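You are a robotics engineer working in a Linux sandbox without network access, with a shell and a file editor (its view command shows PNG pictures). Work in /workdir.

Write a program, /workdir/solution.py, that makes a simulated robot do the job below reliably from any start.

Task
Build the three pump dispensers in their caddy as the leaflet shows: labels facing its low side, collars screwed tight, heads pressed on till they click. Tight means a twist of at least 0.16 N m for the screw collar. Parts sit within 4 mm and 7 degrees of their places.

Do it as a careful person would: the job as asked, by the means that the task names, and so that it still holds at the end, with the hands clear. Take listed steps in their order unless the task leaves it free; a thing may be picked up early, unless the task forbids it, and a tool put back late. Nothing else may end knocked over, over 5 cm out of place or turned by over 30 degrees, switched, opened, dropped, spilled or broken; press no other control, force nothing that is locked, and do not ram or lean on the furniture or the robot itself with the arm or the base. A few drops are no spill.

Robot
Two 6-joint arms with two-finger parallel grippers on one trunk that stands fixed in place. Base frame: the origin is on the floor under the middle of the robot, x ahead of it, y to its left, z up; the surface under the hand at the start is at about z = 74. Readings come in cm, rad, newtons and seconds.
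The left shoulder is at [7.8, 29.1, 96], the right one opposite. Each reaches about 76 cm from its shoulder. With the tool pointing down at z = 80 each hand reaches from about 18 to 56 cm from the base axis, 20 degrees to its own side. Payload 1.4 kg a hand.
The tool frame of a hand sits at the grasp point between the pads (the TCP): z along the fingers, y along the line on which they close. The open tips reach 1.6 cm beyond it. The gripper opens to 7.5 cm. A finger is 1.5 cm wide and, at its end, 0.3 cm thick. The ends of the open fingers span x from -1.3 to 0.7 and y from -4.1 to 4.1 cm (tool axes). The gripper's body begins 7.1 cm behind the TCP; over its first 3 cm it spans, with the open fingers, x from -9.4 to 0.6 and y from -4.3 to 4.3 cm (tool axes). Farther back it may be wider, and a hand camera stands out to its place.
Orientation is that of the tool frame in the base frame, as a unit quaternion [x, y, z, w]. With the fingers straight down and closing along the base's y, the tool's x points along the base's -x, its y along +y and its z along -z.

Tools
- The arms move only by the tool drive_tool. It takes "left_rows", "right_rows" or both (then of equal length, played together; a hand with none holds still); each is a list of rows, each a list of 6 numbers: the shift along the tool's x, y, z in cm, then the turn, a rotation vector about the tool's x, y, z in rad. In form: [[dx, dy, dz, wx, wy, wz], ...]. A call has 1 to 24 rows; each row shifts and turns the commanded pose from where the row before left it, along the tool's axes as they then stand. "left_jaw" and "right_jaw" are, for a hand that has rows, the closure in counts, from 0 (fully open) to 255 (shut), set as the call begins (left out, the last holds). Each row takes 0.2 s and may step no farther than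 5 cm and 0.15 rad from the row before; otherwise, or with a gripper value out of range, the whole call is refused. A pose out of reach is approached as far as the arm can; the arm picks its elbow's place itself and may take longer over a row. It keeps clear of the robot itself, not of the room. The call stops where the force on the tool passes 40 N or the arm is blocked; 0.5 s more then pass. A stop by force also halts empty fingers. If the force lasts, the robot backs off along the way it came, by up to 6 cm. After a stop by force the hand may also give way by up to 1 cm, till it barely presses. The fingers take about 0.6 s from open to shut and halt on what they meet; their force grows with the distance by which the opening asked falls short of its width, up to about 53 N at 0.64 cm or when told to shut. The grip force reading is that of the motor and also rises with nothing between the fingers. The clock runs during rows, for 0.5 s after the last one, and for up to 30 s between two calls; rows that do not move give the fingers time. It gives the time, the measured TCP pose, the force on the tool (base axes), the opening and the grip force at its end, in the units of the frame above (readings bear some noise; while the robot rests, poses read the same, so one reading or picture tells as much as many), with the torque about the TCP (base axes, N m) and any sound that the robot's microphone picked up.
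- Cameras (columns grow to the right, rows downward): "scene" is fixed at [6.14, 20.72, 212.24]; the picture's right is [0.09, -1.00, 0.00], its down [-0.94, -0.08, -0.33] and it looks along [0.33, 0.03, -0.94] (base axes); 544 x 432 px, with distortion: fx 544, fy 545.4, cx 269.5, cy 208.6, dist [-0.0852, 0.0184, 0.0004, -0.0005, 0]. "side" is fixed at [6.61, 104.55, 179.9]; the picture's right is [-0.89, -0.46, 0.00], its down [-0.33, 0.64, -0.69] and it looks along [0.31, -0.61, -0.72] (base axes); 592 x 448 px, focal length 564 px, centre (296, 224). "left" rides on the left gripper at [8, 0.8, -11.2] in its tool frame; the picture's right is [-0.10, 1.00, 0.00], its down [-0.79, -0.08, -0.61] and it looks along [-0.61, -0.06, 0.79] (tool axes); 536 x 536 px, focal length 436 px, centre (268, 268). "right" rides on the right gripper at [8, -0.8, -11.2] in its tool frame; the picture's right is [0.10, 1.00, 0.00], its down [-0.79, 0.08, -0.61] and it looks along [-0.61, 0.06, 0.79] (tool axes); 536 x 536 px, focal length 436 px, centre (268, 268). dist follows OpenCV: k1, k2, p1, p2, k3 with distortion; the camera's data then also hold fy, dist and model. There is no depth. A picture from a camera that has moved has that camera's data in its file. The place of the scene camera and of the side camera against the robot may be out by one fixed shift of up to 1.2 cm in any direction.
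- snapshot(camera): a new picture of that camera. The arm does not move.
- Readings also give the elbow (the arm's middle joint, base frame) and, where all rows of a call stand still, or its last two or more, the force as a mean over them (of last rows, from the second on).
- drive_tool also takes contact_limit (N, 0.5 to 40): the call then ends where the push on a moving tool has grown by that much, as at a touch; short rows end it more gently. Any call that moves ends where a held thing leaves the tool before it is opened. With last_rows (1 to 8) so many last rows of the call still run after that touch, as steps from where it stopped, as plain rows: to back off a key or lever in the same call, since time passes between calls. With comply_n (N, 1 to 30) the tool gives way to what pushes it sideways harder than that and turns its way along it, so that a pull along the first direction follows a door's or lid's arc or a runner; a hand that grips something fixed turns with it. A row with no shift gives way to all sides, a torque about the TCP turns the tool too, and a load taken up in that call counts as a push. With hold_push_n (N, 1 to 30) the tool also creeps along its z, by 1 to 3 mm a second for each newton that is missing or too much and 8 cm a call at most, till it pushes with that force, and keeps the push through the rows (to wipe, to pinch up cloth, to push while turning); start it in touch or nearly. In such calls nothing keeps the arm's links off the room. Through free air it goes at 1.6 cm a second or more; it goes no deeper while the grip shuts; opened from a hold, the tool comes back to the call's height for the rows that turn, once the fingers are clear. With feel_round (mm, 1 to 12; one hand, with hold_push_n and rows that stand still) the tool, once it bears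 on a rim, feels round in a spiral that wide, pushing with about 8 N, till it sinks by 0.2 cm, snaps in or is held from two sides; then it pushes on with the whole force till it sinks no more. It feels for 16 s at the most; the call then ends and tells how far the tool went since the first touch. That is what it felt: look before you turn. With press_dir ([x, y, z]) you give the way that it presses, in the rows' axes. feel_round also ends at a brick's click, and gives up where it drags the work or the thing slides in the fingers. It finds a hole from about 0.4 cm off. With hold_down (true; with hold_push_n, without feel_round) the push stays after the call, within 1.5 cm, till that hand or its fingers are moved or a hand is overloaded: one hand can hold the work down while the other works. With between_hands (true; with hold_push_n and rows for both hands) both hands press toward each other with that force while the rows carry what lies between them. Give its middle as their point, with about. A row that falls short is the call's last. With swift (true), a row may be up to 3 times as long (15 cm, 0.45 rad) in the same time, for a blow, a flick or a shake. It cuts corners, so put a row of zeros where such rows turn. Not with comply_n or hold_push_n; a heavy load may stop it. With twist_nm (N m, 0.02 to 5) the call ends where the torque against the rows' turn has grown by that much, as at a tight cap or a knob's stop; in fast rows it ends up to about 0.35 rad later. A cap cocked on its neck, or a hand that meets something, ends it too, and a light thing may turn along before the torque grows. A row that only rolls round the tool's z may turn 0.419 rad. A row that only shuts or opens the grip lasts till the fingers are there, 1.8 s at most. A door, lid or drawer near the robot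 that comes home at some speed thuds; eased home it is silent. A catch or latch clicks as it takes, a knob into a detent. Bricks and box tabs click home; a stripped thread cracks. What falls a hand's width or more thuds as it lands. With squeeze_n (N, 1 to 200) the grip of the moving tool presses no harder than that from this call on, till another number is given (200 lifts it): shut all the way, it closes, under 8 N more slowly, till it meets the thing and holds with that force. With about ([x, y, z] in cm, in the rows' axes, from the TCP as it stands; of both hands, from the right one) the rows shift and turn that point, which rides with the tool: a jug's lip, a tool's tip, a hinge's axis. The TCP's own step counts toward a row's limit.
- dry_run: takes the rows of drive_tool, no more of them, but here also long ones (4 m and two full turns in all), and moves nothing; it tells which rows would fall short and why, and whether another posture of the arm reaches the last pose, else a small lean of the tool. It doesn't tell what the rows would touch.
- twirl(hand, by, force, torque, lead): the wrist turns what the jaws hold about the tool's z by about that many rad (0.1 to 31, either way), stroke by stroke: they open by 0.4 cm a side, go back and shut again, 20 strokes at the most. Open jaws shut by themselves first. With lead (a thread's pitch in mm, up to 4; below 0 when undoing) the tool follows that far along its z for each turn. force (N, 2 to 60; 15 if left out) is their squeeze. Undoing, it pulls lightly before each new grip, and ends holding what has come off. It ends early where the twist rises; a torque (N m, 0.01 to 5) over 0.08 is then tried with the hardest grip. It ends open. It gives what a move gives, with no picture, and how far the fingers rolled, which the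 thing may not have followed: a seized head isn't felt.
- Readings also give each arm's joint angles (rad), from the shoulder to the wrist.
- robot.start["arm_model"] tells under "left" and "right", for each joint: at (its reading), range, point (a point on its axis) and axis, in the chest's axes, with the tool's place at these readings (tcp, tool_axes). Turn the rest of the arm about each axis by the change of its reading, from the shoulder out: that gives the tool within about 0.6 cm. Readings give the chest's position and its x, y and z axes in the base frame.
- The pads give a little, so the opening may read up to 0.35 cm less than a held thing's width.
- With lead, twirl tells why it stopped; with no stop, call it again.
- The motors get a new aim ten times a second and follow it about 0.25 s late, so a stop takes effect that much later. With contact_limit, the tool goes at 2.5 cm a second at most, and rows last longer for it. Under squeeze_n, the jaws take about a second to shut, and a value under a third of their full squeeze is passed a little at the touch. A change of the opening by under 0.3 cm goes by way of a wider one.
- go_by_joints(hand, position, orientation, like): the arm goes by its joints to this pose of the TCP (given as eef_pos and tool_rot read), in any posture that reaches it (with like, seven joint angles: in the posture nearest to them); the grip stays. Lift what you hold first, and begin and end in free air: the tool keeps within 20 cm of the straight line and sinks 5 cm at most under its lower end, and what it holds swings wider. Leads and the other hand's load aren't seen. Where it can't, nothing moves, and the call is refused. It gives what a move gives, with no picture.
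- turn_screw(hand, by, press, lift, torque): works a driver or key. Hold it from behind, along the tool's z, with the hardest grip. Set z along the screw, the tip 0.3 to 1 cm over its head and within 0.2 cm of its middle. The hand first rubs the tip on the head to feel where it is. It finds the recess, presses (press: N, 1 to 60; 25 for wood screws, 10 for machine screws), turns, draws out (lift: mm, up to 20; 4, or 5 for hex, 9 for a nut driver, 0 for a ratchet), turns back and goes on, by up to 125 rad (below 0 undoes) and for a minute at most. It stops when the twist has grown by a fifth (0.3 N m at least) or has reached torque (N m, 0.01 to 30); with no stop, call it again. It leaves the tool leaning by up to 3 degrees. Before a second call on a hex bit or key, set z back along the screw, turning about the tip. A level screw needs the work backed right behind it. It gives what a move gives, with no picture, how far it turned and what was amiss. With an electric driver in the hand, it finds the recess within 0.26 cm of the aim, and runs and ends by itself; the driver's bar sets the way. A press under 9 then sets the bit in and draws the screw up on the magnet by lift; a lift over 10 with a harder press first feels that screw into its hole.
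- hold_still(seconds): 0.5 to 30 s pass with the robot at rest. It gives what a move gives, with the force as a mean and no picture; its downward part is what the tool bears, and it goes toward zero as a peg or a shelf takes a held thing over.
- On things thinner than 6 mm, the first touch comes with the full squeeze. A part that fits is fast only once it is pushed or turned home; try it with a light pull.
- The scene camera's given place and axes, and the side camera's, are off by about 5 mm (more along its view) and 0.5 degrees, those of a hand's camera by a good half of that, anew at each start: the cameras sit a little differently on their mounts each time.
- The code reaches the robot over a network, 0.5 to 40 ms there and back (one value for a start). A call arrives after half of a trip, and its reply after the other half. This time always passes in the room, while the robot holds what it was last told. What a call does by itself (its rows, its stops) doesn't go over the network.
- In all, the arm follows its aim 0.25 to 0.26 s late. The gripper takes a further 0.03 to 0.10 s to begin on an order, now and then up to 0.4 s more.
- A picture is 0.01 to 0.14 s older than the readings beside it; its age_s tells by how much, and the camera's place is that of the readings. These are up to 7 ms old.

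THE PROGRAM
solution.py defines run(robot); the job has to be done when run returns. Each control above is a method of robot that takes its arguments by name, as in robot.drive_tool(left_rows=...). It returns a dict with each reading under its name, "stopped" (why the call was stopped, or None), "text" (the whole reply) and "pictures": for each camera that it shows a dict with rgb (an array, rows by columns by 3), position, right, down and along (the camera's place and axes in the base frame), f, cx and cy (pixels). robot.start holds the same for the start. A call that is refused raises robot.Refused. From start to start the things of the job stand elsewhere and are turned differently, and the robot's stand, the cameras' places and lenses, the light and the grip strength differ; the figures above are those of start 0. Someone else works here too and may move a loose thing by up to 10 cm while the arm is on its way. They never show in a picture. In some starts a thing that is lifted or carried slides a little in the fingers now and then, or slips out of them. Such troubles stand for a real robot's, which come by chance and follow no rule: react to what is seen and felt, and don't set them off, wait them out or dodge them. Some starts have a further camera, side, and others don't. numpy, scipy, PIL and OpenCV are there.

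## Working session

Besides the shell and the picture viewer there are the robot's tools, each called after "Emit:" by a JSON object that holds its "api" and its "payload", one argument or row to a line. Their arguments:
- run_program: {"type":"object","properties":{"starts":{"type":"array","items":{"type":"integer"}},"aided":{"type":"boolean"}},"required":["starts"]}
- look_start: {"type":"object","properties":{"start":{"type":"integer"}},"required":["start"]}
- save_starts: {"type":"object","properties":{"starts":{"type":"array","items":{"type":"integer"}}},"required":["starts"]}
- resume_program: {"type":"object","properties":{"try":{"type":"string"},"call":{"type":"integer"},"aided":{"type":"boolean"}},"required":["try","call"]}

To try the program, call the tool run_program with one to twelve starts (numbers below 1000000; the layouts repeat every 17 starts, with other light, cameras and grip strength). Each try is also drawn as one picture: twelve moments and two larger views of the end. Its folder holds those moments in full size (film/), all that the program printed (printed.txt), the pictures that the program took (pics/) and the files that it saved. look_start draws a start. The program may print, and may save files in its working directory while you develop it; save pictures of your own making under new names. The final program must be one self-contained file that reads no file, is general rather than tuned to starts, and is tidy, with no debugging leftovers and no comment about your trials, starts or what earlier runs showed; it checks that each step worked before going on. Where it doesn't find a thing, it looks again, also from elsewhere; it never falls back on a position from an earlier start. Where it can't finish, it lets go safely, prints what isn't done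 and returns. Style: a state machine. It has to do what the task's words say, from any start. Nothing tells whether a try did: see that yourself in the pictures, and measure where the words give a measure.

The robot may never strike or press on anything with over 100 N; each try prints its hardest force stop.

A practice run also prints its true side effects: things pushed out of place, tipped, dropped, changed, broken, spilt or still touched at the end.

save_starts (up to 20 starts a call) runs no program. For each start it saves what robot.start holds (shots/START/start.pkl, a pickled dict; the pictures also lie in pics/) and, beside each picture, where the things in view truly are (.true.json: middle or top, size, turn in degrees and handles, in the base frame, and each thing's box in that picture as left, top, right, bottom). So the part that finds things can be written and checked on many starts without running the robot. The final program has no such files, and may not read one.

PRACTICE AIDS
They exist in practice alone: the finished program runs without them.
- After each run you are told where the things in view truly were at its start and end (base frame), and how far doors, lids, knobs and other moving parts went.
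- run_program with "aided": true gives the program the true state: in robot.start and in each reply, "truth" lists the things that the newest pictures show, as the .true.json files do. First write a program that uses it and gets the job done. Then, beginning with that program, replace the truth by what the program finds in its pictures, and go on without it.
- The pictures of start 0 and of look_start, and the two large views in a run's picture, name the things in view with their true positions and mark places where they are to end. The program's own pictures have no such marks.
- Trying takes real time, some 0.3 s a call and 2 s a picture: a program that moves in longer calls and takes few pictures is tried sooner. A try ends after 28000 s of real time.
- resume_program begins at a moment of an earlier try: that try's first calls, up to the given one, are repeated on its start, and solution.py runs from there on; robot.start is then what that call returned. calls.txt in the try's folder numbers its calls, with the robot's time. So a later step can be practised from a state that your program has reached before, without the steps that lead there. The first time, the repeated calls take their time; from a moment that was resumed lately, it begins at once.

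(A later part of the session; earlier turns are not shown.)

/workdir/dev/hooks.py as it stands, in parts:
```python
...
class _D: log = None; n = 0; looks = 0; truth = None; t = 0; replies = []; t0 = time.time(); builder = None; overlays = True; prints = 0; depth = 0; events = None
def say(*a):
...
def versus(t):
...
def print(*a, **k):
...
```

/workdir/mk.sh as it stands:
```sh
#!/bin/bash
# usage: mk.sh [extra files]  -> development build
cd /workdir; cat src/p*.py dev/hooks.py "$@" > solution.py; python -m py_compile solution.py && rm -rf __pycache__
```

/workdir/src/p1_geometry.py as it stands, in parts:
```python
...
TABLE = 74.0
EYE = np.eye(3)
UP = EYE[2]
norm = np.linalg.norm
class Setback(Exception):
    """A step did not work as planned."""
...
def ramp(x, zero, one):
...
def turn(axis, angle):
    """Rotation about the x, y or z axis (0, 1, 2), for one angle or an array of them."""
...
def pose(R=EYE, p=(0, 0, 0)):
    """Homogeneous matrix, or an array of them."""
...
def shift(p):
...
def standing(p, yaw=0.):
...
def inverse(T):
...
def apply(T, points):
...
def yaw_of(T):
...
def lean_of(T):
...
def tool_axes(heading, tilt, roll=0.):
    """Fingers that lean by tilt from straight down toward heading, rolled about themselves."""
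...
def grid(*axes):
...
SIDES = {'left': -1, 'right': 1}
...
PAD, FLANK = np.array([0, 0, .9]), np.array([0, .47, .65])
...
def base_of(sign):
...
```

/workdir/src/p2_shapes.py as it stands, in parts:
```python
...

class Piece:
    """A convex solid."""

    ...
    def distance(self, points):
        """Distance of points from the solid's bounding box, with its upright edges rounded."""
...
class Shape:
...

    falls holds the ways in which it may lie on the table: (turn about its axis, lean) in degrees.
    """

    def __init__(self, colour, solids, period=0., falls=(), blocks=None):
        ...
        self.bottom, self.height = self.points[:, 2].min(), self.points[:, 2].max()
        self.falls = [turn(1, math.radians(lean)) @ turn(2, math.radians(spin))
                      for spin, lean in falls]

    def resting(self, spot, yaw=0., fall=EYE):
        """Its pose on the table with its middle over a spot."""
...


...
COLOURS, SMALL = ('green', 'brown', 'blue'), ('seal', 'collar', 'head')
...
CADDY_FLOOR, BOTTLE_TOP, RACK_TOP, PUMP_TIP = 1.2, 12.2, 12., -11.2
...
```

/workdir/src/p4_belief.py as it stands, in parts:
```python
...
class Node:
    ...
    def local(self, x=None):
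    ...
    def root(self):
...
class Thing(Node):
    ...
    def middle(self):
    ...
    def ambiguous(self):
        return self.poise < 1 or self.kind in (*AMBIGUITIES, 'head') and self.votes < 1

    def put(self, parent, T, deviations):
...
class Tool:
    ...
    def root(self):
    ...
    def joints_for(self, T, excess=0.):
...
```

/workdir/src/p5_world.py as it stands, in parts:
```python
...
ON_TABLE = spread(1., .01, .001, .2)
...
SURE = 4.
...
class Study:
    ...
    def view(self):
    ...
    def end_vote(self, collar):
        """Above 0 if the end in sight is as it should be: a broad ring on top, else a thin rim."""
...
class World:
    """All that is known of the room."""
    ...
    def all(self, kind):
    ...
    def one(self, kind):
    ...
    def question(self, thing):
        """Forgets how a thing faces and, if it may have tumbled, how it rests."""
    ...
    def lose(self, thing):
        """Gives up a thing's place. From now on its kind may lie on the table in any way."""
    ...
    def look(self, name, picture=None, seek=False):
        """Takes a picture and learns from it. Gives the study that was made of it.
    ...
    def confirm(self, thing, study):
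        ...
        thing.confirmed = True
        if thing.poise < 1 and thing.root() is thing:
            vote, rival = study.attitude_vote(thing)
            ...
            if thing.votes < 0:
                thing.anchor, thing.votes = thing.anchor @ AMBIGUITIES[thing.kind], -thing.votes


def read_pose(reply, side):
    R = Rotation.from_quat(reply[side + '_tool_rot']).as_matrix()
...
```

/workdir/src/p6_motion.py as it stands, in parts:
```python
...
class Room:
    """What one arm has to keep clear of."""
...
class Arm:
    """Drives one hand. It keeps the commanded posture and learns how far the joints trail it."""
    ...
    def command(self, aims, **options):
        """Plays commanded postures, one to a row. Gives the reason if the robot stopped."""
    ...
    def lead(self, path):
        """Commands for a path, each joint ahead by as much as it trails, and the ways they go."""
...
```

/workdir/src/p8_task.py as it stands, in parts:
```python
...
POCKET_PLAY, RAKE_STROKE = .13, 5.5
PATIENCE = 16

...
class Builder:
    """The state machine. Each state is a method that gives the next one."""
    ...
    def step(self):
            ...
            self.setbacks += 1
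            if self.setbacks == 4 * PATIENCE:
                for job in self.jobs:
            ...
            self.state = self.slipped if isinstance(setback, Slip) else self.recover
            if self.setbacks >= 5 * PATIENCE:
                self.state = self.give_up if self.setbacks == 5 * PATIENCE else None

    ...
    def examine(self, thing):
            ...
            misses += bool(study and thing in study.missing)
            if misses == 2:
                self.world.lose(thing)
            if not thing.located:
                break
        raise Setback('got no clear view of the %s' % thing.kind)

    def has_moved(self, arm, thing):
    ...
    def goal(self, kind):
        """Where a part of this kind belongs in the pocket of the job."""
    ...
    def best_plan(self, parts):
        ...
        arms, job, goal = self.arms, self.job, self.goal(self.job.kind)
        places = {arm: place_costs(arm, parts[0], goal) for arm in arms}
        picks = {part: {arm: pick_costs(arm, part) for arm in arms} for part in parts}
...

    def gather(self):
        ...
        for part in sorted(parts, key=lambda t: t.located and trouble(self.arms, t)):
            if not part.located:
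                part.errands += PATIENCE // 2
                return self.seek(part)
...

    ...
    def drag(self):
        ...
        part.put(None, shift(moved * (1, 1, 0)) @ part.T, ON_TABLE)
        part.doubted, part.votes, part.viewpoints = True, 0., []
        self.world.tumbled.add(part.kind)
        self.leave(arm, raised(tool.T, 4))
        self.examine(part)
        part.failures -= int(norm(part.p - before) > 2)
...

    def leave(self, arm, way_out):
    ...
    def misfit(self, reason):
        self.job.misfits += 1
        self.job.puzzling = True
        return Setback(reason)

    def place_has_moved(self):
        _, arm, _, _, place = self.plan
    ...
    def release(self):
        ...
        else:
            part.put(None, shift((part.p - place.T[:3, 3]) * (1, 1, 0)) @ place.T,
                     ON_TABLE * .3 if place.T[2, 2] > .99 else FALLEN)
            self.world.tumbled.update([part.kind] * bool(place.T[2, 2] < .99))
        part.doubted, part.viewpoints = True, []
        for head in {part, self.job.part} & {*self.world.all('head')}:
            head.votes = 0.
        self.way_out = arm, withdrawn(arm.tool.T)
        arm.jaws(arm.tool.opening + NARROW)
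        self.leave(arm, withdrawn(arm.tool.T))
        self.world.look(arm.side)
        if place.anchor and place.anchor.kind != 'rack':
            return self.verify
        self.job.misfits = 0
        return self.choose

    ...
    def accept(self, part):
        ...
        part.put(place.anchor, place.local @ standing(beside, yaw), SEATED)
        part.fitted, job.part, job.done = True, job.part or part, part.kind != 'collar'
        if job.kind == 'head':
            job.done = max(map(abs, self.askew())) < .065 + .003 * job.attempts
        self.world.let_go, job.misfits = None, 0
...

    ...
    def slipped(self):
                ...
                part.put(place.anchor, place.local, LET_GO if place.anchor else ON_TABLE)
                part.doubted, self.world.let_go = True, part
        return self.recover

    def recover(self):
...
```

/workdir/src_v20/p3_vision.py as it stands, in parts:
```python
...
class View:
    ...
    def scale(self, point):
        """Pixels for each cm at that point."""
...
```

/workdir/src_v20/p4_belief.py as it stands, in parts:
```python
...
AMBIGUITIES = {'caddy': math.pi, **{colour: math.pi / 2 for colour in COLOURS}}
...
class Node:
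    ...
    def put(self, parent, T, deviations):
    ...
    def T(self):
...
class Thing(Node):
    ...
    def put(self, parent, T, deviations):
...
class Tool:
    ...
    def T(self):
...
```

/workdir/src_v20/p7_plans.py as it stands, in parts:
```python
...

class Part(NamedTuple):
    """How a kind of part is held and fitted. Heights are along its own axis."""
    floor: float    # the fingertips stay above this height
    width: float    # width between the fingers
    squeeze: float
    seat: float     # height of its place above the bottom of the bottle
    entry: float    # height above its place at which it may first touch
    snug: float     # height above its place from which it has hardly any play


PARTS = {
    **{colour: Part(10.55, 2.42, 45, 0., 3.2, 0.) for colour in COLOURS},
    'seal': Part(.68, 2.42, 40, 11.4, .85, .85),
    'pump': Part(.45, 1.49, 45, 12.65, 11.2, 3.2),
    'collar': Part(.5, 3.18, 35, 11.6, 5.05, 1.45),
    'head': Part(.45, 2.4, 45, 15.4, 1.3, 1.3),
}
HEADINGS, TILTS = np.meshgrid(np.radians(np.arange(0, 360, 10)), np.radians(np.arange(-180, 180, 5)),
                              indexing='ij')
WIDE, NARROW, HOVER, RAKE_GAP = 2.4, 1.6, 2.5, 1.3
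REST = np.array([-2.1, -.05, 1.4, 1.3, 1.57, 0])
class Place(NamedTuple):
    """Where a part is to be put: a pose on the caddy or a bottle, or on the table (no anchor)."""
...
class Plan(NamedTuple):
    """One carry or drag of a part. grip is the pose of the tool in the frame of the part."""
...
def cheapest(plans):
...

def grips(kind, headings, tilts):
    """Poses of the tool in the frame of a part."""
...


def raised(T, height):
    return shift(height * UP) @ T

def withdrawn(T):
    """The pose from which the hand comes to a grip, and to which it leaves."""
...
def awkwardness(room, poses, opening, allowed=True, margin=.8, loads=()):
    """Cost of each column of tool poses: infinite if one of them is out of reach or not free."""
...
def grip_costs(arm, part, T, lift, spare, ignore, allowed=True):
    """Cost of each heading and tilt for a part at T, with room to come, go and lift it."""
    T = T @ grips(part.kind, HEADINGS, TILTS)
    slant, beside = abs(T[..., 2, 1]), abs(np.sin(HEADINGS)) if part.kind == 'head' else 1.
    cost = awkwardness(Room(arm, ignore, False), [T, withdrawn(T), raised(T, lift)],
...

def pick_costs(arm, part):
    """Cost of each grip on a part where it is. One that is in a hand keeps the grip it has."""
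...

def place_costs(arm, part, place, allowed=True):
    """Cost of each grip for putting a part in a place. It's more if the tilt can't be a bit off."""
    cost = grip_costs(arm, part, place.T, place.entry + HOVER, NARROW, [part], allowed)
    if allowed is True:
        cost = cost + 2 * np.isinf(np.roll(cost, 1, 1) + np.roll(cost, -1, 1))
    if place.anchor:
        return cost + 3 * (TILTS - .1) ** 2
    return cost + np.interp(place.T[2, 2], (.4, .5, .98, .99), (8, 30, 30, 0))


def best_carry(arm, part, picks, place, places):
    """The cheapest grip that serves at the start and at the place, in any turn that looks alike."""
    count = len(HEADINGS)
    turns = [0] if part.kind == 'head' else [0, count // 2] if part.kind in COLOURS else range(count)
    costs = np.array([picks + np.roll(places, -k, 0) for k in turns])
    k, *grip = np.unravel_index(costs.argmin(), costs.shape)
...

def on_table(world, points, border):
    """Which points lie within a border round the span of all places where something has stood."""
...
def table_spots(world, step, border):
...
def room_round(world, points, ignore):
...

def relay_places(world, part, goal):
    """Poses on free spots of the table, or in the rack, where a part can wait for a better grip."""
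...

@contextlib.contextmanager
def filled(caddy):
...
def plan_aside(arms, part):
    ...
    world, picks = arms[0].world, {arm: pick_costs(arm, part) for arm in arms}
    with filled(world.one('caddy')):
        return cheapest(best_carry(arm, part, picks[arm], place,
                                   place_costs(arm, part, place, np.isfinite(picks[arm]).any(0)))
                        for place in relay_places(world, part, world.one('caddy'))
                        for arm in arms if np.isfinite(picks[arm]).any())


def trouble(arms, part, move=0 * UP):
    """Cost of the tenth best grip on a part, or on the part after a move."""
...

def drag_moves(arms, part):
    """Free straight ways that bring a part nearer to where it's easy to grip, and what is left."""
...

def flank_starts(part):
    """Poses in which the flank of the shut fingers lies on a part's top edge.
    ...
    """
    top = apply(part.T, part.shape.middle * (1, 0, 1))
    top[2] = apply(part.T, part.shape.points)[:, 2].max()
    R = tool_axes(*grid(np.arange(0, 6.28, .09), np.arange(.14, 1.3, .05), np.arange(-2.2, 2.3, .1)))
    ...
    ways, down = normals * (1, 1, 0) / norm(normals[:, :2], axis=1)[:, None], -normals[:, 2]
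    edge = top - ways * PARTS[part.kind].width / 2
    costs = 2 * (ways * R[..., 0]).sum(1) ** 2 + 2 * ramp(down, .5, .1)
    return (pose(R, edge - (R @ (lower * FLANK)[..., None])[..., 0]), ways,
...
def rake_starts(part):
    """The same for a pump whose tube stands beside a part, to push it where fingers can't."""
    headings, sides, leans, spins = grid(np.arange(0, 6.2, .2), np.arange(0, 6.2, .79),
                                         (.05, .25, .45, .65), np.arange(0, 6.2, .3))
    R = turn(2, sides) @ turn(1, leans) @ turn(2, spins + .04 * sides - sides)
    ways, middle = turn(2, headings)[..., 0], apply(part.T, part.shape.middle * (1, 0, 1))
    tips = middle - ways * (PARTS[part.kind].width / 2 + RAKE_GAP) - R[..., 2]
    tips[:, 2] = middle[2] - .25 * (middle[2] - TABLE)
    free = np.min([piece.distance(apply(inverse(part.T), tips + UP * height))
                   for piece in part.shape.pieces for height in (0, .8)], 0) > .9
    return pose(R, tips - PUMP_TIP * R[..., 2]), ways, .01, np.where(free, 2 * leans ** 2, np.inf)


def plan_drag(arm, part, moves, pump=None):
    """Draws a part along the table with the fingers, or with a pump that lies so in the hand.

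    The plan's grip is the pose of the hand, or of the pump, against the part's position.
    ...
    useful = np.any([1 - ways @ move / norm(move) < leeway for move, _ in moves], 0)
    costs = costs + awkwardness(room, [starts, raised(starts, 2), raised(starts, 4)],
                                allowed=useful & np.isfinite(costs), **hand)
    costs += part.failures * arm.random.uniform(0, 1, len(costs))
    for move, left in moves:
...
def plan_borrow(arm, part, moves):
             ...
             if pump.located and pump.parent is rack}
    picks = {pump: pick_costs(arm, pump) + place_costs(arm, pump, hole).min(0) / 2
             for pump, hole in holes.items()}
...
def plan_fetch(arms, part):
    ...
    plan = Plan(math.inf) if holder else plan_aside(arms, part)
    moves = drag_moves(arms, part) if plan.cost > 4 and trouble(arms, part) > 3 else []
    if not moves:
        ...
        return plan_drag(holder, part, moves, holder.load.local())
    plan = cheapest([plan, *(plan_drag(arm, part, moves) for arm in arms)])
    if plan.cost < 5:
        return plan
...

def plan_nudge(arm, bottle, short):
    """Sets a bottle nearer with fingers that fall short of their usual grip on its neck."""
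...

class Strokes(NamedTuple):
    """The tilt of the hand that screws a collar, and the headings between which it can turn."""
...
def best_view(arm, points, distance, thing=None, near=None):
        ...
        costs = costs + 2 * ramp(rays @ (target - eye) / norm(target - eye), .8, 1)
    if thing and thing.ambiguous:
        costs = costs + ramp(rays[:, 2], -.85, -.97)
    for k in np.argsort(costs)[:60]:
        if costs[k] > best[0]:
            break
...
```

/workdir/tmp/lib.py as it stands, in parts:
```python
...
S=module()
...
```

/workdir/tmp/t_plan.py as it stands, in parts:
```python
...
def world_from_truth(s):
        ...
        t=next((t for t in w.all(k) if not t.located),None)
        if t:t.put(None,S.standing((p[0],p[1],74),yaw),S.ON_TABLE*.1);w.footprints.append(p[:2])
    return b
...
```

```bash
cd /workdir; export OMP_NUM_THREADS=1 OPENBLAS_NUM_THREADS=1; cd tmp; cat > e2.py <<'EOF'
from ed import *
rep("""        return self.poise < 1 or self.kind in (*AMBIGUITIES, 'head') and self.votes < 1
""","""        return (self.poise < 1 and not self.parent
                or self.votes < 1 and self.kind in (*AMBIGUITIES, 'head'))
""")
rep("""                thing.anchor, thing.votes = thing.anchor @ AMBIGUITIES[thing.kind], -thing.votes
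""","""                thing.anchor, thing.votes = thing.anchor @ AMBIGUITIES[thing.kind], -thing.votes
                if isinstance(thing.parent, Tool):
                    raise Setback('the %s in the hand faces another way' % thing.kind)
""")
rep("""        if thing.poise < 1 and thing.root() is thing:""","""        if thing.poise < 1 and not thing.parent:""")
rep("""        self.falls = [turn(1, math.radians(lean)) @ turn(2, math.radians(spin))
                      for spin, lean in falls]
""","""        self.falls = [attitude(*fall) for fall in falls]
""")
rep('''class Piece:
    """A convex solid."""''','''def attitude(spin, lean):
    """A turn about a part's axis and then a lean, both in degrees."""
    return turn(1, math.radians(lean)) @ turn(2, math.radians(spin))


class Piece:
    """A convex solid."""''')
rep("""    falls holds the ways in which it may lie on the table: (turn about its axis, lean) in degrees.
""","""    falls holds the attitudes in which it may lie on the table.
""")
# ---- plans
between('''class Part(NamedTuple):''','''HEADINGS, TILTS =''','''class Part(NamedTuple):
    """How a kind of part is held and fitted. Heights are along its own axis."""
    floor: float    # the fingertips stay above this height
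    ceiling: float  # or below this one, when they come from the other end
    width: float    # width between the fingers
    squeeze: float
    seat: float     # height of its place above the bottom of the bottle
    entry: float    # height above its place at which it may first touch
    snug: float     # height above its place from which it has hardly any play
    leans: tuple    # attitudes, besides upright and its falls, in which it may be put on the table


PARTS = {
    **{colour: Part(10.55, 12., 2.42, 45, 0., 3.2, 0., ((90, 90),)) for colour in COLOURS},
    'seal': Part(.68, .58, 2.42, 40, 11.4, .85, .85, ((0, 17), (0, 100))),
    'pump': Part(.45, 1.85, 1.49, 45, 12.65, 11.2, 3.2, ((0, 29), (0, 57))),
    'collar': Part(.5, 1.7, 3.18, 35, 11.6, 5.05, 1.45, ((0, 17), (0, 100), (0, 180))),
    'head': Part(.45, 1.65, 2.4, 45, 15.4, 1.3, 1.3, ((0, 17), (0, -17), (0, 100), (0, -100))),
}
''')
between('''def grips(kind, headings, tilts):''','''def raised(''','''def beside_nozzle(kind, headings):
    """1 where the fingers close across a head's nozzle, and 0 where they close along it."""
    return abs(np.sin(headings)) if kind == 'head' else 1.


def grips(kind, headings, tilts):
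    """Poses of the tool in the frame of a part. Fingers under a head's nozzle take its skirt."""
    R, spec = tool_axes(headings, tilts), PARTS[kind]
    tip = .55 * abs(np.cos(tilts)) + .56 * abs(np.sin(tilts))
    height = np.where(abs(tilts) < 2.2, spec.floor + tip, spec.ceiling - tip)
    height = np.where(beside_nozzle(kind, headings) > .6, height, np.maximum(-np.cos(tilts) / 2, 0))
    return pose(R, np.multiply.outer(height, UP) - R @ PAD)


''')
between('''    slant, beside = abs(T[..., 2, 1])''','''def pick_costs(''','''    slant, beside = abs(T[..., 2, 1]), beside_nozzle(part.kind, HEADINGS)
    allowed = allowed & (slant < .5) & ((beside > .6) | (TILTS < -.9) | (TILTS > 1.55))
    cost = awkwardness(Room(arm, ignore, False), [T, withdrawn(T), raised(T, lift)],
                       PARTS[part.kind].width + spare, allowed)
    return cost + 3 * slant + 2.5 * ramp(beside, .95, .6) ** 2


''')
between('''def place_costs(arm, part, place, allowed=True):''','''def best_carry(''','''def place_costs(arm, part, place, allowed=True):
    """Cost of each grip for putting a part in a place."""
    cost = grip_costs(arm, part, place.T, place.entry + HOVER, NARROW, [part], allowed)
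    if place.anchor:
        return cost + 3 * (TILTS - .1) ** 2
    return cost + np.interp(place.T[2, 2], (.4, .5, .9, .92, .99), (8, 30, 30, 4, 0))


def fitting_costs(arm, part, place):
    """The same, but more where the tilt can't be a bit off, as after a slide in the fingers."""
    cost = place_costs(arm, part, place)
    return cost + 2 * np.isinf(np.roll(cost, 1, 1) + np.roll(cost, -1, 1))


''')
rep('''def on_table(world, points, border):''','''def carry_to(part, picks, place):
    """The cheapest way for either arm to take a part to a place."""
    return cheapest(best_carry(arm, part, costs, place,
                               place_costs(arm, part, place, np.isfinite(costs).any(0)))
                    for arm, costs in picks.items() if np.isfinite(costs).any())


def on_table(world, points, border):''')
between('''def relay_places(world, part, goal):''','''@contextlib.contextmanager''','''def attitudes(part):
    """The ways in which one turn of the hand can put a part on the table, leaning no further."""
    falls = [EYE] * (part.kind != 'pump') + part.shape.falls
    falls += [attitude(*lean) for lean in PARTS[part.kind].leans]
    if isinstance(part.parent, Tool):
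        tilt = math.pi - lean_of(part.local())
        return [fall for fall in falls if part.kind == 'pump' or abs(lean_of(fall) - tilt) < 1.6]
    if part.kind == 'pump':
        return part.shape.falls
    return [fall for fall in falls if -.15 < lean_of(part.T) - lean_of(fall) < 1.8]


def relay_places(world, part, toward):
    """Poses on free spots of the table, or in the rack, where a part can wait for a better grip."""
    spots, shape = table_spots(world, 2., 0), part.shape
    free = room_round(world, spots + 1.5 * UP, part) - shape.radius
    reach = np.array([norm((spots - base_of(sign))[:, :2], axis=1) for sign in SIDES.values()])
    detour = norm(spots - part.p, axis=1) + norm(spots - toward, axis=1)
    merit = np.minimum(free, 9) - abs(reach - 38).min(0) / 4 - detour / 25 - 1e3 * (free < 2.5)
    chosen = []
    for shared in (0, 1) * 3:
        k = (merit - shared * reach.max(0) / 2).argmax()
        chosen += [spots[k]] * bool(merit[k] > -500)
        merit = merit - 1e3 * (norm(spots - spots[k], axis=1) < 9)
    places = [Place(None, shape.resting(spot, yaw, fall), .5)
              for fall in attitudes(part) for spot in chosen
              for yaw in np.arange(0, 6.2 if shape.period or lean_of(fall) else .1, math.pi / 6)]
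    return places + (rack_places(world) if part.kind == 'pump' else [])


def plan_relay(part, picks, goal, fittings):
    """Puts a part down so that it can be fitted from there, or else so that it leans less.

    A head that can only be taken by its skirt may go on its stem askew, to be turned there.
    """
    plan, arm = Plan(math.inf), next(iter(picks))
    places = relay_places(arm.world, part, goal.T[:3, 3])
    if part.kind == 'head' and all(np.isinf(costs[:, abs(TILTS[0]) < .8]).all()
                                   for costs in picks.values()):
        places += [goal._replace(local=goal.local @ standing((0, 0, 0), yaw))
                   for yaw in np.linspace(-1.75, 1.75, 8)]
    for place in places:
        carry = carry_to(part, picks, place)
        if carry.cost + 3 < plan.cost:
            onward = cheapest(
                best_carry(arm, part, grip_costs(arm, part, place.T, place.entry + 2, WIDE, [part],
                                                 np.isfinite(costs).any(0)), goal, costs)
                for arm, costs in fittings.items() if np.isfinite(costs).any()).cost
            if place.T[2, 2] > part.T[2, 2] + .3 or isinstance(part.parent, Tool):
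                onward = min(onward, 25)
            elif part.T[2, 2] < .9:
                onward = min(onward, arm.random.uniform(40, 50))
            plan = cheapest([plan, carry._replace(cost=carry.cost + onward + 3)])
    return plan


''')
between('''    with filled(world.one('caddy')):
        return cheapest(best_carry(''','''def trouble(''','''    with filled(world.one('caddy')):
        return cheapest(carry_to(part, picks, place)
                        for place in relay_places(world, part, world.one('caddy').p))


''')
between('''def drag_moves(arms, part):''','''def flank_starts(part):''','''def remote(arms, part):
    """Whether a part is so hard to grip that it should first be brought nearer."""
    return trouble(arms, part) > (3 if part.kind in SMALL and part.T[2, 2] > .9 else 9)


def handle(part):
    """The point of a part's axis where it is best pushed, and its radius there."""
    if part.kind in COLOURS:
        return apply(part.T, UP * (2 if part.T[2, 2] > .9 else 5)), 3.1
    if part.kind == 'pump':
        return part.p, 1.2
    return apply(part.T, part.shape.middle * (1, 0, 1)), PARTS[part.kind].width / 2


def drag_moves(arms, part):
    """Free straight ways that bring a part nearer to where it's easy to grip, and what is left."""
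    world, ways = arms[0].world, turn(2, np.arange(0, 6.2, .2))[..., 0]
    moves = np.vstack([length * ways for length in (4, 7, 10, 14, 18, 23)])
    shares, (start, _) = np.linspace(0, 1.1, 12)[:, None], handle(part)
    rooms = np.array([room_round(world, start + shares * move, part) for move in moves])
    free = rooms.min(1) > np.minimum(min(part.shape.radius + .5, 4), rooms[:, 0] - .3)
    moves = moves[free & on_table(world, start + moves, 6)]
    costs = np.array([3 * trouble(arms, part, move) for move in moves])
    now, *left = [np.min(costs + norm(moves - move, axis=1), initial=np.inf)
                  for move in (0 * UP, *moves)]
    return [(move, cost) for move, cost in zip(moves, left) if cost < now - 2]


''')
rep("""    top = apply(part.T, part.shape.middle * (1, 0, 1))
    top[2] =""","""    top, radius = handle(part)
    top[2] =""")
rep("""    edge = top - ways * PARTS[part.kind].width / 2
""","""    edge = top - ways * radius
""")
between('''    headings, sides, leans, spins = grid(''','''def plan_drag(''','''    headings, sides, leans, spins = grid(np.arange(0, 6.2, .2), np.arange(0, 6.2, .79),
                                         np.arange(.05, 1.3, .2), np.arange(0, 6.2, .3))
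    R = turn(2, sides) @ turn(1, leans) @ turn(2, spins + .04 * sides - sides)
    ways, (middle, radius) = turn(2, headings)[..., 0], handle(part)
    tips = middle - ways * (radius + RAKE_GAP) - max(1, .6 * radius) * R[..., 2]
    tips[:, 2] = middle[2] - .25 * (middle[2] - TABLE)
    gaps = [piece.distance(apply(inverse(part.T), tips + way)) - .06 * along
            for piece in part.shape.pieces for along in (0, 1, 2, 4, 7)
            for way in (along * R[..., 2], along * R[..., 2] + .8 * UP)]
    return (pose(R, tips - PUMP_TIP * R[..., 2]), ways, .01,
            np.where(np.min(gaps, 0) > .8, 2 * leans ** 2, np.inf))


''')
rep("""    costs = costs + awkwardness(room, [starts, raised(starts, 2), raised(starts, 4)],
                                allowed=useful & np.isfinite(costs), **hand)
""","""    costs = costs + awkwardness(Room(arm, (), False) if part.kind in COLOURS else room,
                                [starts, raised(starts, 2), raised(starts, 4)],
                                allowed=useful & np.isfinite(costs), **hand)
""")
rep("pick_costs(arm, pump) + place_costs(arm, pump, hole).min(0) / 2","pick_costs(arm, pump) + fitting_costs(arm, pump, hole).min(0) / 2")
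rep("""    moves = drag_moves(arms, part) if plan.cost > 4 and trouble(arms, part) > 3 else []""","""    moves = drag_moves(arms, part) if plan.cost > 4 and remote(arms, part) else []""")
rep("""    plan = cheapest([plan, *(plan_drag(arm, part, moves) for arm in arms)])
""","""    if part.kind not in COLOURS:
        plan = cheapest([plan, *(plan_drag(arm, part, moves) for arm in arms)])
""")
between('''def plan_nudge(''','''class Strokes(''','')
rep("""    if thing and thing.ambiguous:
        costs = costs + ramp(rays[:, 2], -.85, -.97)
""","""    if thing and thing.ambiguous:
        costs = costs + ramp(rays[:, 2], -.85, -.97)
        costs = costs + 2 * ramp(abs(rays @ thing.T[:3, 2]), .7, .3) * (thing.kind == 'collar')
""")
# ---- task
rep("PATIENCE = 16","PATIENCE = 24")
rep("if self.setbacks == 4 * PATIENCE:","if self.setbacks == 3 * PATIENCE:")
rep("""            if self.setbacks >= 5 * PATIENCE:
                self.state = self.give_up if self.setbacks == 5 * PATIENCE else None""","""            if self.setbacks >= 4 * PATIENCE:
                self.state = self.give_up if self.setbacks == 4 * PATIENCE else None""")
rep(".065 + .003 * job.attempts",".065 + .002 * job.attempts")
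rep("""            if misses == 2:
                self.world.lose(thing)
            if not thing.located:
                break
        raise Setback('got no clear view of the %s' % thing.kind)
""","""            if misses == 2 or not thing.located:
                break
        if misses == 2 or thing.kind in PARTS and not thing.parent:
            self.world.lose(thing)
        raise Setback('got no clear view of the %s' % thing.kind)
""")
between('''        places = {arm: place_costs(arm, parts[0], goal)''','''            if not part.located:
                part.errands += PATIENCE // 2''','''        fittings = {arm: fitting_costs(arm, parts[0], goal) for arm in arms}
        picks = {part: {arm: pick_costs(arm, part) for arm in arms} for part in parts}
        plan = cheapest(best_carry(arm, part, picks[part][arm], goal, fittings[arm])
                        for arm in arms for part in parts)
        if self.held and job.misfits % 6 == 5:
            plan = plan._replace(cost=plan.cost + 30)
        if plan.cost > 7:
            plan = cheapest([plan, *(plan_relay(part, picks[part], goal, fittings) for part in parts)])
        return plan

    def gather(self):
        """Brings forward the parts that are hard to grip, or will be beside the full caddy."""
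        loose = [t for t in self.world.things
                 if t.kind in PARTS and not t.parent and t.errands < PATIENCE]
        parts = [t for t in loose if t.kind not in SMALL and t.located and remote(self.arms, t)]
        with filled(self.caddy):
            parts += [t for t in loose if t.kind in SMALL and (not t.located or remote(self.arms, t))]
        for part in sorted(parts, key=lambda t: t.located and trouble(self.arms, t)):
''')
rep("""        part.doubted, part.votes, part.viewpoints = True, 0., []
        self.world.tumbled.add(part.kind)
        self.leave(arm, raised(tool.T, 4))
""","""        part.doubted, part.viewpoints = True, []
        part.votes, part.poise = part.votes * (part.kind != 'head'), .7 if part.kind in SMALL else 1.
        self.world.tumbled.add(part.kind)
        self.leave(arm, shift(4 * UP - slack) @ tool.T)
""")
rep("""        self.job.puzzling = True
""","""        self.job.puzzling = True
        if self.plan.part.kind == 'collar':
            self.world.question(self.plan.part)
""")
between("""            part.put(None, shift((part.p - place.T[:3, 3]) * (1, 1, 0)) @ place.T,""","""        part.doubted, part.viewpoints = True, []
        for head""","""            part.put(None, shift((part.p - place.T[:3, 3]) * (1, 1, 0)) @ place.T, ON_TABLE * .3)
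            part.poise = 1.
""")
rep("""        self.leave(arm, withdrawn(arm.tool.T))
        self.world.look(arm.side)
""","""        self.leave(arm, withdrawn(arm.tool.T))
        if not place.anchor and place.T[2, 2] < .99:
            self.world.lose(part)
        self.world.look(arm.side, seek=not part.located)
""")
rep("""        part.fitted, job.part, job.done = True,""","""        part.votes = SURE if part.kind == 'collar' else part.votes
        part.fitted, job.part, job.done = True,""")
rep("""                part.doubted, self.world.let_go = True, part
""","""                part.doubted, self.world.let_go = True, part
                self.world.question(part)
""")
EOF
python e2.py; cd ..; sed -i 's/t.put(None,S.standing((p\[0\],p\[1\],74),yaw),S.ON_TABLE\*.1);/t.put(None,S.standing((p[0],p[1],74),yaw),S.ON_TABLE*.1);t.votes=4;/' tmp/t_plan.py
cat > tmp/t_rem.py <<'EOF'
from t_plan import *
for s in range(17):
    b=world_from_truth(s);w=b.world
    print(s,[round(S.trouble(b.arms,w.one(c)),1) for c in S.COLOURS],end=' | ')
EOF
cd tmp; python t_rem.py; (python t_fetch.py 0 6 2 > f1.txt &  python t_fetch.py 14 16 10 15 > f2.txt; wait); echo; cat f1.txt f2.txt | cut -c1-330
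```

```text
0 [np.float64(0.0), np.float64(0.0), np.float64(0.0)] | 1 [np.float64(0.0), np.float64(0.0), np.float64(0.0)] | 2 [np.float64(0.0), np.float64(0.0), np.float64(0.0)] | 3 [np.float64(0.0), np.float64(0.0), np.float64(0.0)] | 4 [np.float64(0.0), np.float64(0.0), np.float64(0.4)] | 5 [np.float64(0.0), np.float64(0.0), np.float64(0.0)] | 6 [np.float64(0.0), np.float64(0.0), np.float64(inf)] | 7 [np.float64(0.0), np.float64(0.0), np.float64(0.0)] | 8 [np.float64(0.0), np.float64(0.0), np.float64(0.0)] | 9 [np.float64(0.0), np.float64(0.0), np.float64(0.0)] | 10 [np.float64(0.0), np.float64(0.0), np.float64(0.0)] | 11 [np.float64(0.0), np.float64(0.0), np.float64(0.1)] | 12 [np.float64(0.0), np.float64(0.0), np.float64(0.0)] | 13 [np.float64(0.0), np.float64(0.0), np.float64(0.0)] | 14 [np.float64(0.0), np.float64(0.0), np.float64(0.0)] | 15 [np.float64(0.0), np.float64(0.0), np.float64(0.0)] | 16 [np.float64(0.0), np.float64(0.0), np.float64(0.0)] | 
0 collar [73.3 -4.6] trouble inf | none | moves 47 1s | none | drag r 12.3 to [69.71 -6.37] | 2s | borrow l 7.0 tilt 50 | (drag l 5.7 to [ 70.23 -14.12] lean 26 q [ 0.25  1.29  0.74 -0.05  0.76 -0.49]) | borrow r 4.6 tilt 40 | (drag r 3.7 to [ 66.44 -16.8 ] lean 26 q [ 0.23  1.23  0.74  0.14  0.94 -0.42]) | 6s
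6 seal [39.6 92.9] trouble inf | none | moves 74 1s | drag l 9.6 to [36.99 89.87] | none | 2s | borrow l 4.5 tilt 40 | (drag l 3.6 to [27.05 86.7 ] lean 26 q [-1.19  1.11  0.99 -0.    1.04 -0.44]) | none | 7s
6 collar [54.1  5.2] trouble inf | aside r 1.7 to [38.  6.] | 0s
2 collar [59.4  1.4] trouble inf | none | moves 17 1s | drag l 3.1 to [61.1  11.25] | drag r 8.6 to [58.49  5.3 ] | 2s | borrow l 4.4 tilt 60 | (drag l 2.7 to [61.1  11.25] lean 3 q [ 0.37  0.85  1.37 -0.    0.87 -0.47]) | borrow r 3.8 tilt 30 | (drag r 3.0 to [61.1  11.25] lean 14 q [ 0.43  0.74  1.39  0.27  1.36 -0.17]) | 7s
14 head [54.61 11.05] trouble 2.3 | aside l 1.8 to [33.23 -4.66] | 1s
14 head [ 75.67 -10.62] trouble inf | none | moves 0 1s | 1s
16 collar [67.5 -1.6] trouble inf | none | moves 50 2s | none | drag r 14.0 to [64.89 -4.63] | 3s | borrow l 5.2 tilt 40 | (drag l 4.2 to [62.27 20.8 ] lean 26 q [ 0.34  1.13  0.87  0.29  0.8  -0.85]) | borrow r 4.0 tilt 40 | (drag r 3.1 to [ 63.2  -14.92] lean 26 q [ 0.29  1.02  1.11  0.07  0.84 -0.66]) | 7s
16 head [48.01  1.75] trouble 2.7 | aside l 2.3 to [40.77 14.66] | 1s
10 head [19.42 32.33] trouble inf | none | moves 23 2s | drag l 3.9 to [22.7  26.15] | none | 3s | borrow l 3.0 tilt 40 | (drag l 2.1 to [22.7  26.15] lean 14 q [-0.45 -0.28  2.49  1.11  1.11 -1.69]) | borrow r 3.1 tilt 40 | (drag r 2.2 to [22.7  26.15] lean 14 q [ 1.26  1.01  0.95  0.35  1.21 -0.06]) | 7s
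15 head [57.28 14.  ] trouble inf | none | moves 6 1s | drag l 5.6 to [60.07 16.87] | none | 2s | borrow l 3.9 tilt 30 | (drag l 3.2 to [60.58 16.25] lean 3 q [0.37 0.75 1.23 0.74 1.85 0.65]) | borrow r 6.2 tilt 40 | (drag r 5.3 to [59.29 -8.92] lean 26 q [0.66 1.04 0.93 0.34 1.65 0.7 ]) | 5s
```

```bash
cd /workdir/tmp; export OMP_NUM_THREADS=1 OPENBLAS_NUM_THREADS=1; cat > t1.py <<'EOF'
from t_fetch import *
b=world_from_truth(14);w=b.world
for t in w.things:
    if t.located: print(t.kind,t.p[:2],round(math.degrees(S.yaw_of(t.T))),end='; ')
print()
t=[t for t in w.all('head') if t.p[0]>70][0]
moves = np.vstack([length * S.turn(2, np.arange(0, 6.2, .2))[..., 0] for length in (4, 7, 10, 14, 18, 23)])
start=S.handle(t)[0];shares=np.linspace(0,1.1,12)[:,None]
rooms = np.array([S.room_round(w, start + shares * move, t) for move in moves])
tr=np.array([S.trouble(b.arms,t,m) for m in moves]);ok=np.isfinite(tr)
print(t.shape.radius,rooms[0,0]);print(np.c_[moves[ok][:,:2],rooms[ok].min(1),tr[ok],S.on_table(w,start+moves,6)[ok]])
b=world_from_truth(6);w=b.world
for t in w.things:
    if t.located: print(t.kind,t.p[:2],round(math.degrees(S.yaw_of(t.T))),end='; ')
t=w.one('blue');print(np.sort([S.grip_costs(a,t,t.T,2.5,2.4,[t]) for a in b.arms],axis=None)[:10])
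mv=S.drag_moves(b.arms,t);print(len(mv))
for a in b.arms:
    p=S.plan_borrow(a,t,mv);print(desc(p))
    if p.arm:
        d=S.plan_drag(a,t,mv,S.inverse(p.grip));print('(%s lean %.0f q %s)'%(desc(d),math.degrees(S.lean_of(d.grip)),a.tool.joints_for(S.shift(t.p)@d.grip@p.grip)))
EOF
python t1.py; grep -n "blue" ../runs/021_start6/log.txt | grep "==\|PRINT" | head -8 | cut -c1-160;  grep -n "blue" ../runs/021_start23/log.txt | grep "== app\|PRINT\|STAND" | head -12 | cut -c1-160; grep "DRAG" ../runs/021_start14/log.txt | cut -c1-200
```

```text
green [59.5 22.8] -47; blue [48.8 22. ] 10; seal [30.8 52.3] 13; seal [48.4 34.4] 27; seal [54.1 32.3] 76; caddy [32.4 27.7] -58; brown [42.4 52.3] 65; rack [55. -8.] 90; collar [35.7 10.9] -138; collar [ 31. -13.] -163; collar [40.5 -0.4] 119; head [54.61 11.05] -176; head [ 75.67 -10.62] -72; head [31.87  0.71] -146; pump [ 55. -14.] 90; pump [55. -8.] 90; pump [55. -2.] 90; leaflet [70. 17.] -83; 
2.949471856473797 6.1066441605891235
[[-11.07  -8.57   5.51   3.37   0.  ]
 [ -9.15 -10.6    6.11   0.51   0.  ]
 [ -6.86 -12.2    6.11   0.78   0.  ]
 [-11.77 -13.62   6.11   0.32   0.  ]
 [ -8.82 -15.69   6.11   0.43   0.  ]
 [ -5.53 -17.13   6.11   1.01   0.  ]
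 [-13.54  18.6    0.59   0.99   1.  ]
 [-18.19 -14.07   4.77   0.39   0.  ]
 [-15.03 -17.41   6.11   0.3    0.  ]
 [-11.28 -20.05   6.11   0.3    0.  ]
 [ -7.07 -21.89   6.11   0.52   0.  ]]
green [26.8 62.3] -54; blue [57.2 87. ] 96; seal [31.2 44.6] 133; seal [39.6 92.9] -27; seal [41.1 60.9] 116; caddy [46.1 44.3] 90; brown [32.9 76.2] 133; rack [50. 17.] 90; collar [31.  13.5] -151; collar [54.1  5.2] -35; collar [25.8 30.4] -52; head [32.47 22.19] 113; head [26.6  36.93] 104; head [43.37 24.83] -62; pump [50. 11.] 90; pump [50. 17.] 90; pump [50. 23.] 90; leaflet [65. 38.] -98; [1.01 1.27 1.83  inf  inf  inf  inf  inf  inf  inf]
59
borrow l 3.6 tilt 30
(drag l 2.8 to [61.89 78.17] lean 37 q [-0.92  1.18  0.91 -0.12  1.49 -0.02])
none
242:[216 1014s] == gather blue bottle 
243:[216 1016s] == choose blue bottle 
246:[218 1024s] == approach blue bottle left cost 8.30 tilt 80 blue [57.9  86.43 74.01] RELAY [53.83 82.02 74.01] 
250:[221 1032s] == grasp blue bottle 
258:[234 1050s] == align blue bottle 
261:[236 1057s] == set_down blue bottle 
263:[237 1060s] == release blue bottle 
267:[241 1066s] == choose blue bottle 
305:[259 1225s] == approach blue bottle left cost 6.13 tilt 80 blue [57.44 86.77 74.  ] RELAY [53.39 82.34 74.  ] 
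315:[272 1246s] PRINT blue bottle: the fingers did not close on the blue
322:[280 1264s]   STAND from [57.47 86.8  74.  ] blue true [58.  87.4 80.1] yaw 98.0 tilt 0 err [ 0.42 -0.99 -0.  ] dyaw -3.5 lean 0.0
327:[282 1274s] PRINT blue bottle: no hand can take it
334:[284 1289s] PRINT blue bottle: no hand can take it
341:[286 1306s] PRINT blue bottle: no hand can take it
349:[288 1323s] PRINT blue bottle: no hand can take it
358:[290 1350s] PRINT blue bottle: no hand can take it
366:[292 1371s] PRINT blue bottle: no hand can take it
373:[294 1389s] PRINT blue bottle: no hand can take it
380:[296 1407s] PRINT blue bottle: no hand can take it
387:[298 1424s] PRINT blue bottle: no hand can take it
[33 236s] == approach green bottle right cost 4.47 tilt -143 head [ 76.17 -10.3   73.99] DRAG [ 67.02 -20.89  73.99] 
[51 330s] == approach green bottle right cost 3.62 tilt 154 head [ 75.12 -12.89  73.99] DRAG [ 64.05 -21.46  73.99] 
[70 423s] == approach green bottle right cost 3.35 tilt -154 head [ 74.14 -15.32  73.99] DRAG [ 66.23 -21.44  73.99] 
[92 509s] == approach green bottle right cost 2.65 tilt 166 head [ 70.84 -19.2   73.99] DRAG [ 64.56 -22.3   73.99] 
[111 579s] == approach green bottle right cost 3.40 tilt 166 head [ 66.34 -22.16  73.99] DRAG [ 52.48 -20.18  73.99] 
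```

```bash
cd /workdir; for f in runs/*/log.txt; do n=$(grep -n "slipped out" $f | cut -d: -f1); for k in $n; do echo "## $f"; head -$k $f | grep "== approach" | tail -1 | cut -c1-130;  head -$k $f | grep "==" | tail -1 | cut -c1-60; head -$k $f | grep TEXT | tail -1 | cut -c1-200; sed -n "$((k+1))p" $f | cut -c1-120; done; done 2>/dev/null | sed -E 's/ +/ /g' | tail -60
```

```text
[68 510s] == approach green bottle right cost 2.08 tilt -166
[71 531s] TEXT stopped in row 10 (right hand): the held thing left the tool; the commanded pose is now the measured one ['stopped in row 10 (right hand): the held thing left the tool; the commanded po
[71 531s] collar true [68.1 -6.9 75.1] yaw 68.0 tilt 0 err [ 0.11 -0.48 0. ] dyaw -0.0 lean 0.0
## runs/021_start26/log.txt
[824 2708s] == approach head of the blue bottle right cost 4.15 tilt 40 head [ 53.71 -20.53 73.99] RELAY [37.34 5.23 74. ] 
[836 2733s] == align head of the blue bottle 
[838 2742s] TEXT stopped in row 4 (right hand): the held thing left the tool; the commanded pose is now the measured one ['stopped in row 4 (right hand): the held thing left the tool; the commanded po
<run_path>.Slip: the head slipped out of the right hand
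## runs/021_start26/log.txt
[824 2708s] == approach head of the blue bottle right cost 4.15 tilt 40 head [ 53.71 -20.53 73.99] RELAY [37.34 5.23 74. ] 
[836 2733s] == align head of the blue bottle 
[838 2742s] TEXT stopped in row 4 (right hand): the held thing left the tool; the commanded pose is now the measured one ['stopped in row 4 (right hand): the held thing left the tool; the commanded po

## runs/021_start26/log.txt
[824 2708s] == approach head of the blue bottle right cost 4.15 tilt 40 head [ 53.71 -20.53 73.99] RELAY [37.34 5.23 74. ] 
[836 2733s] == align head of the blue bottle 
[838 2742s] TEXT stopped in row 4 (right hand): the held thing left the tool; the commanded pose is now the measured one ['stopped in row 4 (right hand): the held thing left the tool; the commanded po
[838 2742s] head true [38.7 -1.5 75.1] yaw -103.0 tilt 0 err [ 1.14 -0.2 8.2 ] dyaw -3.9 lean 10.1
## runs/021_start36/log.txt
[56 395s] == approach green bottle left cost 0.70 tilt 15 green [48.91 39.08 74. ] 
[59 403s] == grasp green bottle 
<run_path>.Slip: the green slipped out of the left hand
## runs/021_start36/log.txt
[56 395s] == approach green bottle left cost 0.70 tilt 15 green [48.91 39.08 74. ] 
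[59 403s] == grasp green bottle 

## runs/021_start36/log.txt
[56 395s] == approach green bottle left cost 0.70 tilt 15 green [48.91 39.08 74. ] 
[59 403s] == grasp green bottle 
[69 416s] green true [50.5 40. 80.1] yaw -90.0 tilt 1 err [-1.46 -0.51 2.44] dyaw -3.7 lean 1.3
## runs/021_start36/log.txt
[393 1331s] == approach collar of the green bottle left cost 0.60 tilt 20 collar [40.33 -3.25 74.02] 
[406 1365s] == align collar of the green bottle 
[407 1372s] TEXT stopped in row 12 (left hand): the held thing left the tool; the commanded pose is now the measured one ['stopped in row 12 (left hand): the held thing left the tool; the commanded po
<run_path>.Slip: the collar slipped out of the left hand
## runs/021_start36/log.txt
[393 1331s] == approach collar of the green bottle left cost 0.60 tilt 20 collar [40.33 -3.25 74.02] 
[406 1365s] == align collar of the green bottle 
[407 1372s] TEXT stopped in row 12 (left hand): the held thing left the tool; the commanded pose is now the measured one ['stopped in row 12 (left hand): the held thing left the tool; the commanded po

## runs/021_start36/log.txt
[393 1331s] == approach collar of the green bottle left cost 0.60 tilt 20 collar [40.33 -3.25 74.02] 
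[406 1365s] == align collar of the green bottle 
[407 1372s] TEXT stopped in row 12 (left hand): the held thing left the tool; the commanded pose is now the measured one ['stopped in row 12 (left hand): the held thing left the tool; the commanded po
[407 1372s] collar true [40.3 7.2 75.1] yaw -138.0 tilt 180 err [ 2.51 1.61 14.2 ] dyaw -0.0 lean 12.4
## runs/021_start38/log.txt
[284 895s] == approach pump of the brown bottle left cost 0.83 tilt 20 pump [50.45 22.9 85.98] 
[293 913s] == align pump of the brown bottle 
[297 945s] TEXT stopped in row 9 (left hand): the held thing left the tool; the commanded pose is now the measured one ['heard: thud', 'stopped in row 9 (left hand): the held thing left the tool; the 
<run_path>.Slip: the pump slipped out of the left hand
## runs/021_start38/log.txt
[284 895s] == approach pump of the brown bottle left cost 0.83 tilt 20 pump [50.45 22.9 85.98] 
[293 913s] == align pump of the brown bottle 
[297 945s] TEXT stopped in row 9 (left hand): the held thing left the tool; the commanded pose is now the measured one ['heard: thud', 'stopped in row 9 (left hand): the held thing left the tool; the 

## runs/021_start38/log.txt
[284 895s] == approach pump of the brown bottle left cost 0.83 tilt 20 pump [50.45 22.9 85.98] 
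[293 913s] == align pump of the brown bottle 
[297 945s] TEXT stopped in row 9 (left hand): the held thing left the tool; the commanded pose is now the measured one ['heard: thud', 'stopped in row 9 (left hand): the held thing left the tool; the 
[297 945s] pump true [47.6 40.4 84.3] yaw -42.0 tilt 0 err [-7.48 1.15 13.92] dyaw 0.0 lean 1.9
```

```bash
cd /workdir/tmp; export OMP_NUM_THREADS=1 OPENBLAS_NUM_THREADS=1; cat > e3.py <<'EOF'
from ed import *
rep("""    moves = moves[free & on_table(world, start + moves, 6)]
    costs = np.array([3 * trouble(arms, part, move) for move in moves])
""","""    moves = moves[free & on_table(world, start + moves, 10)]
    costs = np.array([3 * trouble(arms, part, move) for move in moves])
    costs = costs + 25 * ~on_table(world, start + moves, 6)
""")
EOF
python e3.py; python t_fetch.py 14 | cut -c1-300; cd ..; cat > dev/x6.py <<'EOF'
# ---- practice: the hand opens in mid-carry, and collars are not screwed
DROP = {'green': .12, 'brown': .12, 'blue': .12, 'seal': .4, 'pump': .25, 'collar': .4, 'head': .5}
_D.rng = None; _D.seen = set()
_follow = Arm.follow
def follow(self, path):
    b, load = _D.builder, self.load
    if load and b.state.__name__ == 'align' and len(path) > 5 and id(load) not in _D.seen and not load.fitted:
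        _D.rng = _D.rng or np.random.default_rng(int(1e3 * abs(self.world.robot.start['left_eef_pos'][0])) + int(self.world.robot.start['pictures']['scene']['rgb'].sum()))
        _D.seen.add(id(load))
        if _D.rng.random() < DROP[load.kind]:
            aims, _ = self.lead(path); k = int(_D.rng.uniform(.1, .75) * len(path)) + 1
            self.command(aims[:k]); say('DROP', load.kind, load.p, 'lean %.0f' % math.degrees(lean_of(load.T)))
            self.command(aims[k:k + 2], **{self.side + '_jaw': 100})
            self.command([self.aim] * 4, **{self.side + '_jaw': 255}, squeeze_n=200)
    return _follow(self, path)
Arm.follow = follow
def take_collar(self):
    self.job.done = True; return self.choose
Builder.take_collar = take_collar
def stop_at(b): return b.setbacks >= 30 or _D.n > 1100 or b.job and b.job.attempts > 20
EOF
cat >> dev/hooks.py <<'EOF'
_confirm = World.confirm
def confirm(self, thing, study):
    if thing.kind == 'collar' and _D.truth and not thing.fitted:
        T = thing.T; ray = study.view.p - thing.middle
        say('  END %.2f facing %.2f scale %.0f votes %.1f' % (study.end_vote(thing), T[:3, 2] @ ray / norm(ray), study.view.scale(thing.p), thing.votes), 'held' if isinstance(thing.parent, Tool) else 'on' if thing.parent else 'table', versus(thing))
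    before = thing.poise; _confirm(self, thing, study)
    if before < 1 and not thing.parent and _D.truth: say('  POISE %.2f -> %.2f' % (before, thing.poise), versus(thing))
World.confirm = confirm
EOF
./mk.sh dev/x6.py
```

```text
14 head [54.61 11.05] trouble 2.3 | aside l 1.8 to [33.23 -4.66] | 1s
14 head [ 75.67 -10.62] trouble inf | none | moves 35 1s | none | drag r 22.7 to [ 74.55 -20.56] | 1s | borrow l 22.8 tilt 60 | (drag l 21.1 to [ 74.44 -14.43] lean 26 q [ 0.4   1.4   0.75 -0.5   1.2  -0.02]) | borrow r 16.9 tilt 40 | (drag r 16.0 to [ 66.52 -21.22] lean 26 q [ 0.26  1.14  0.85  0.1
```

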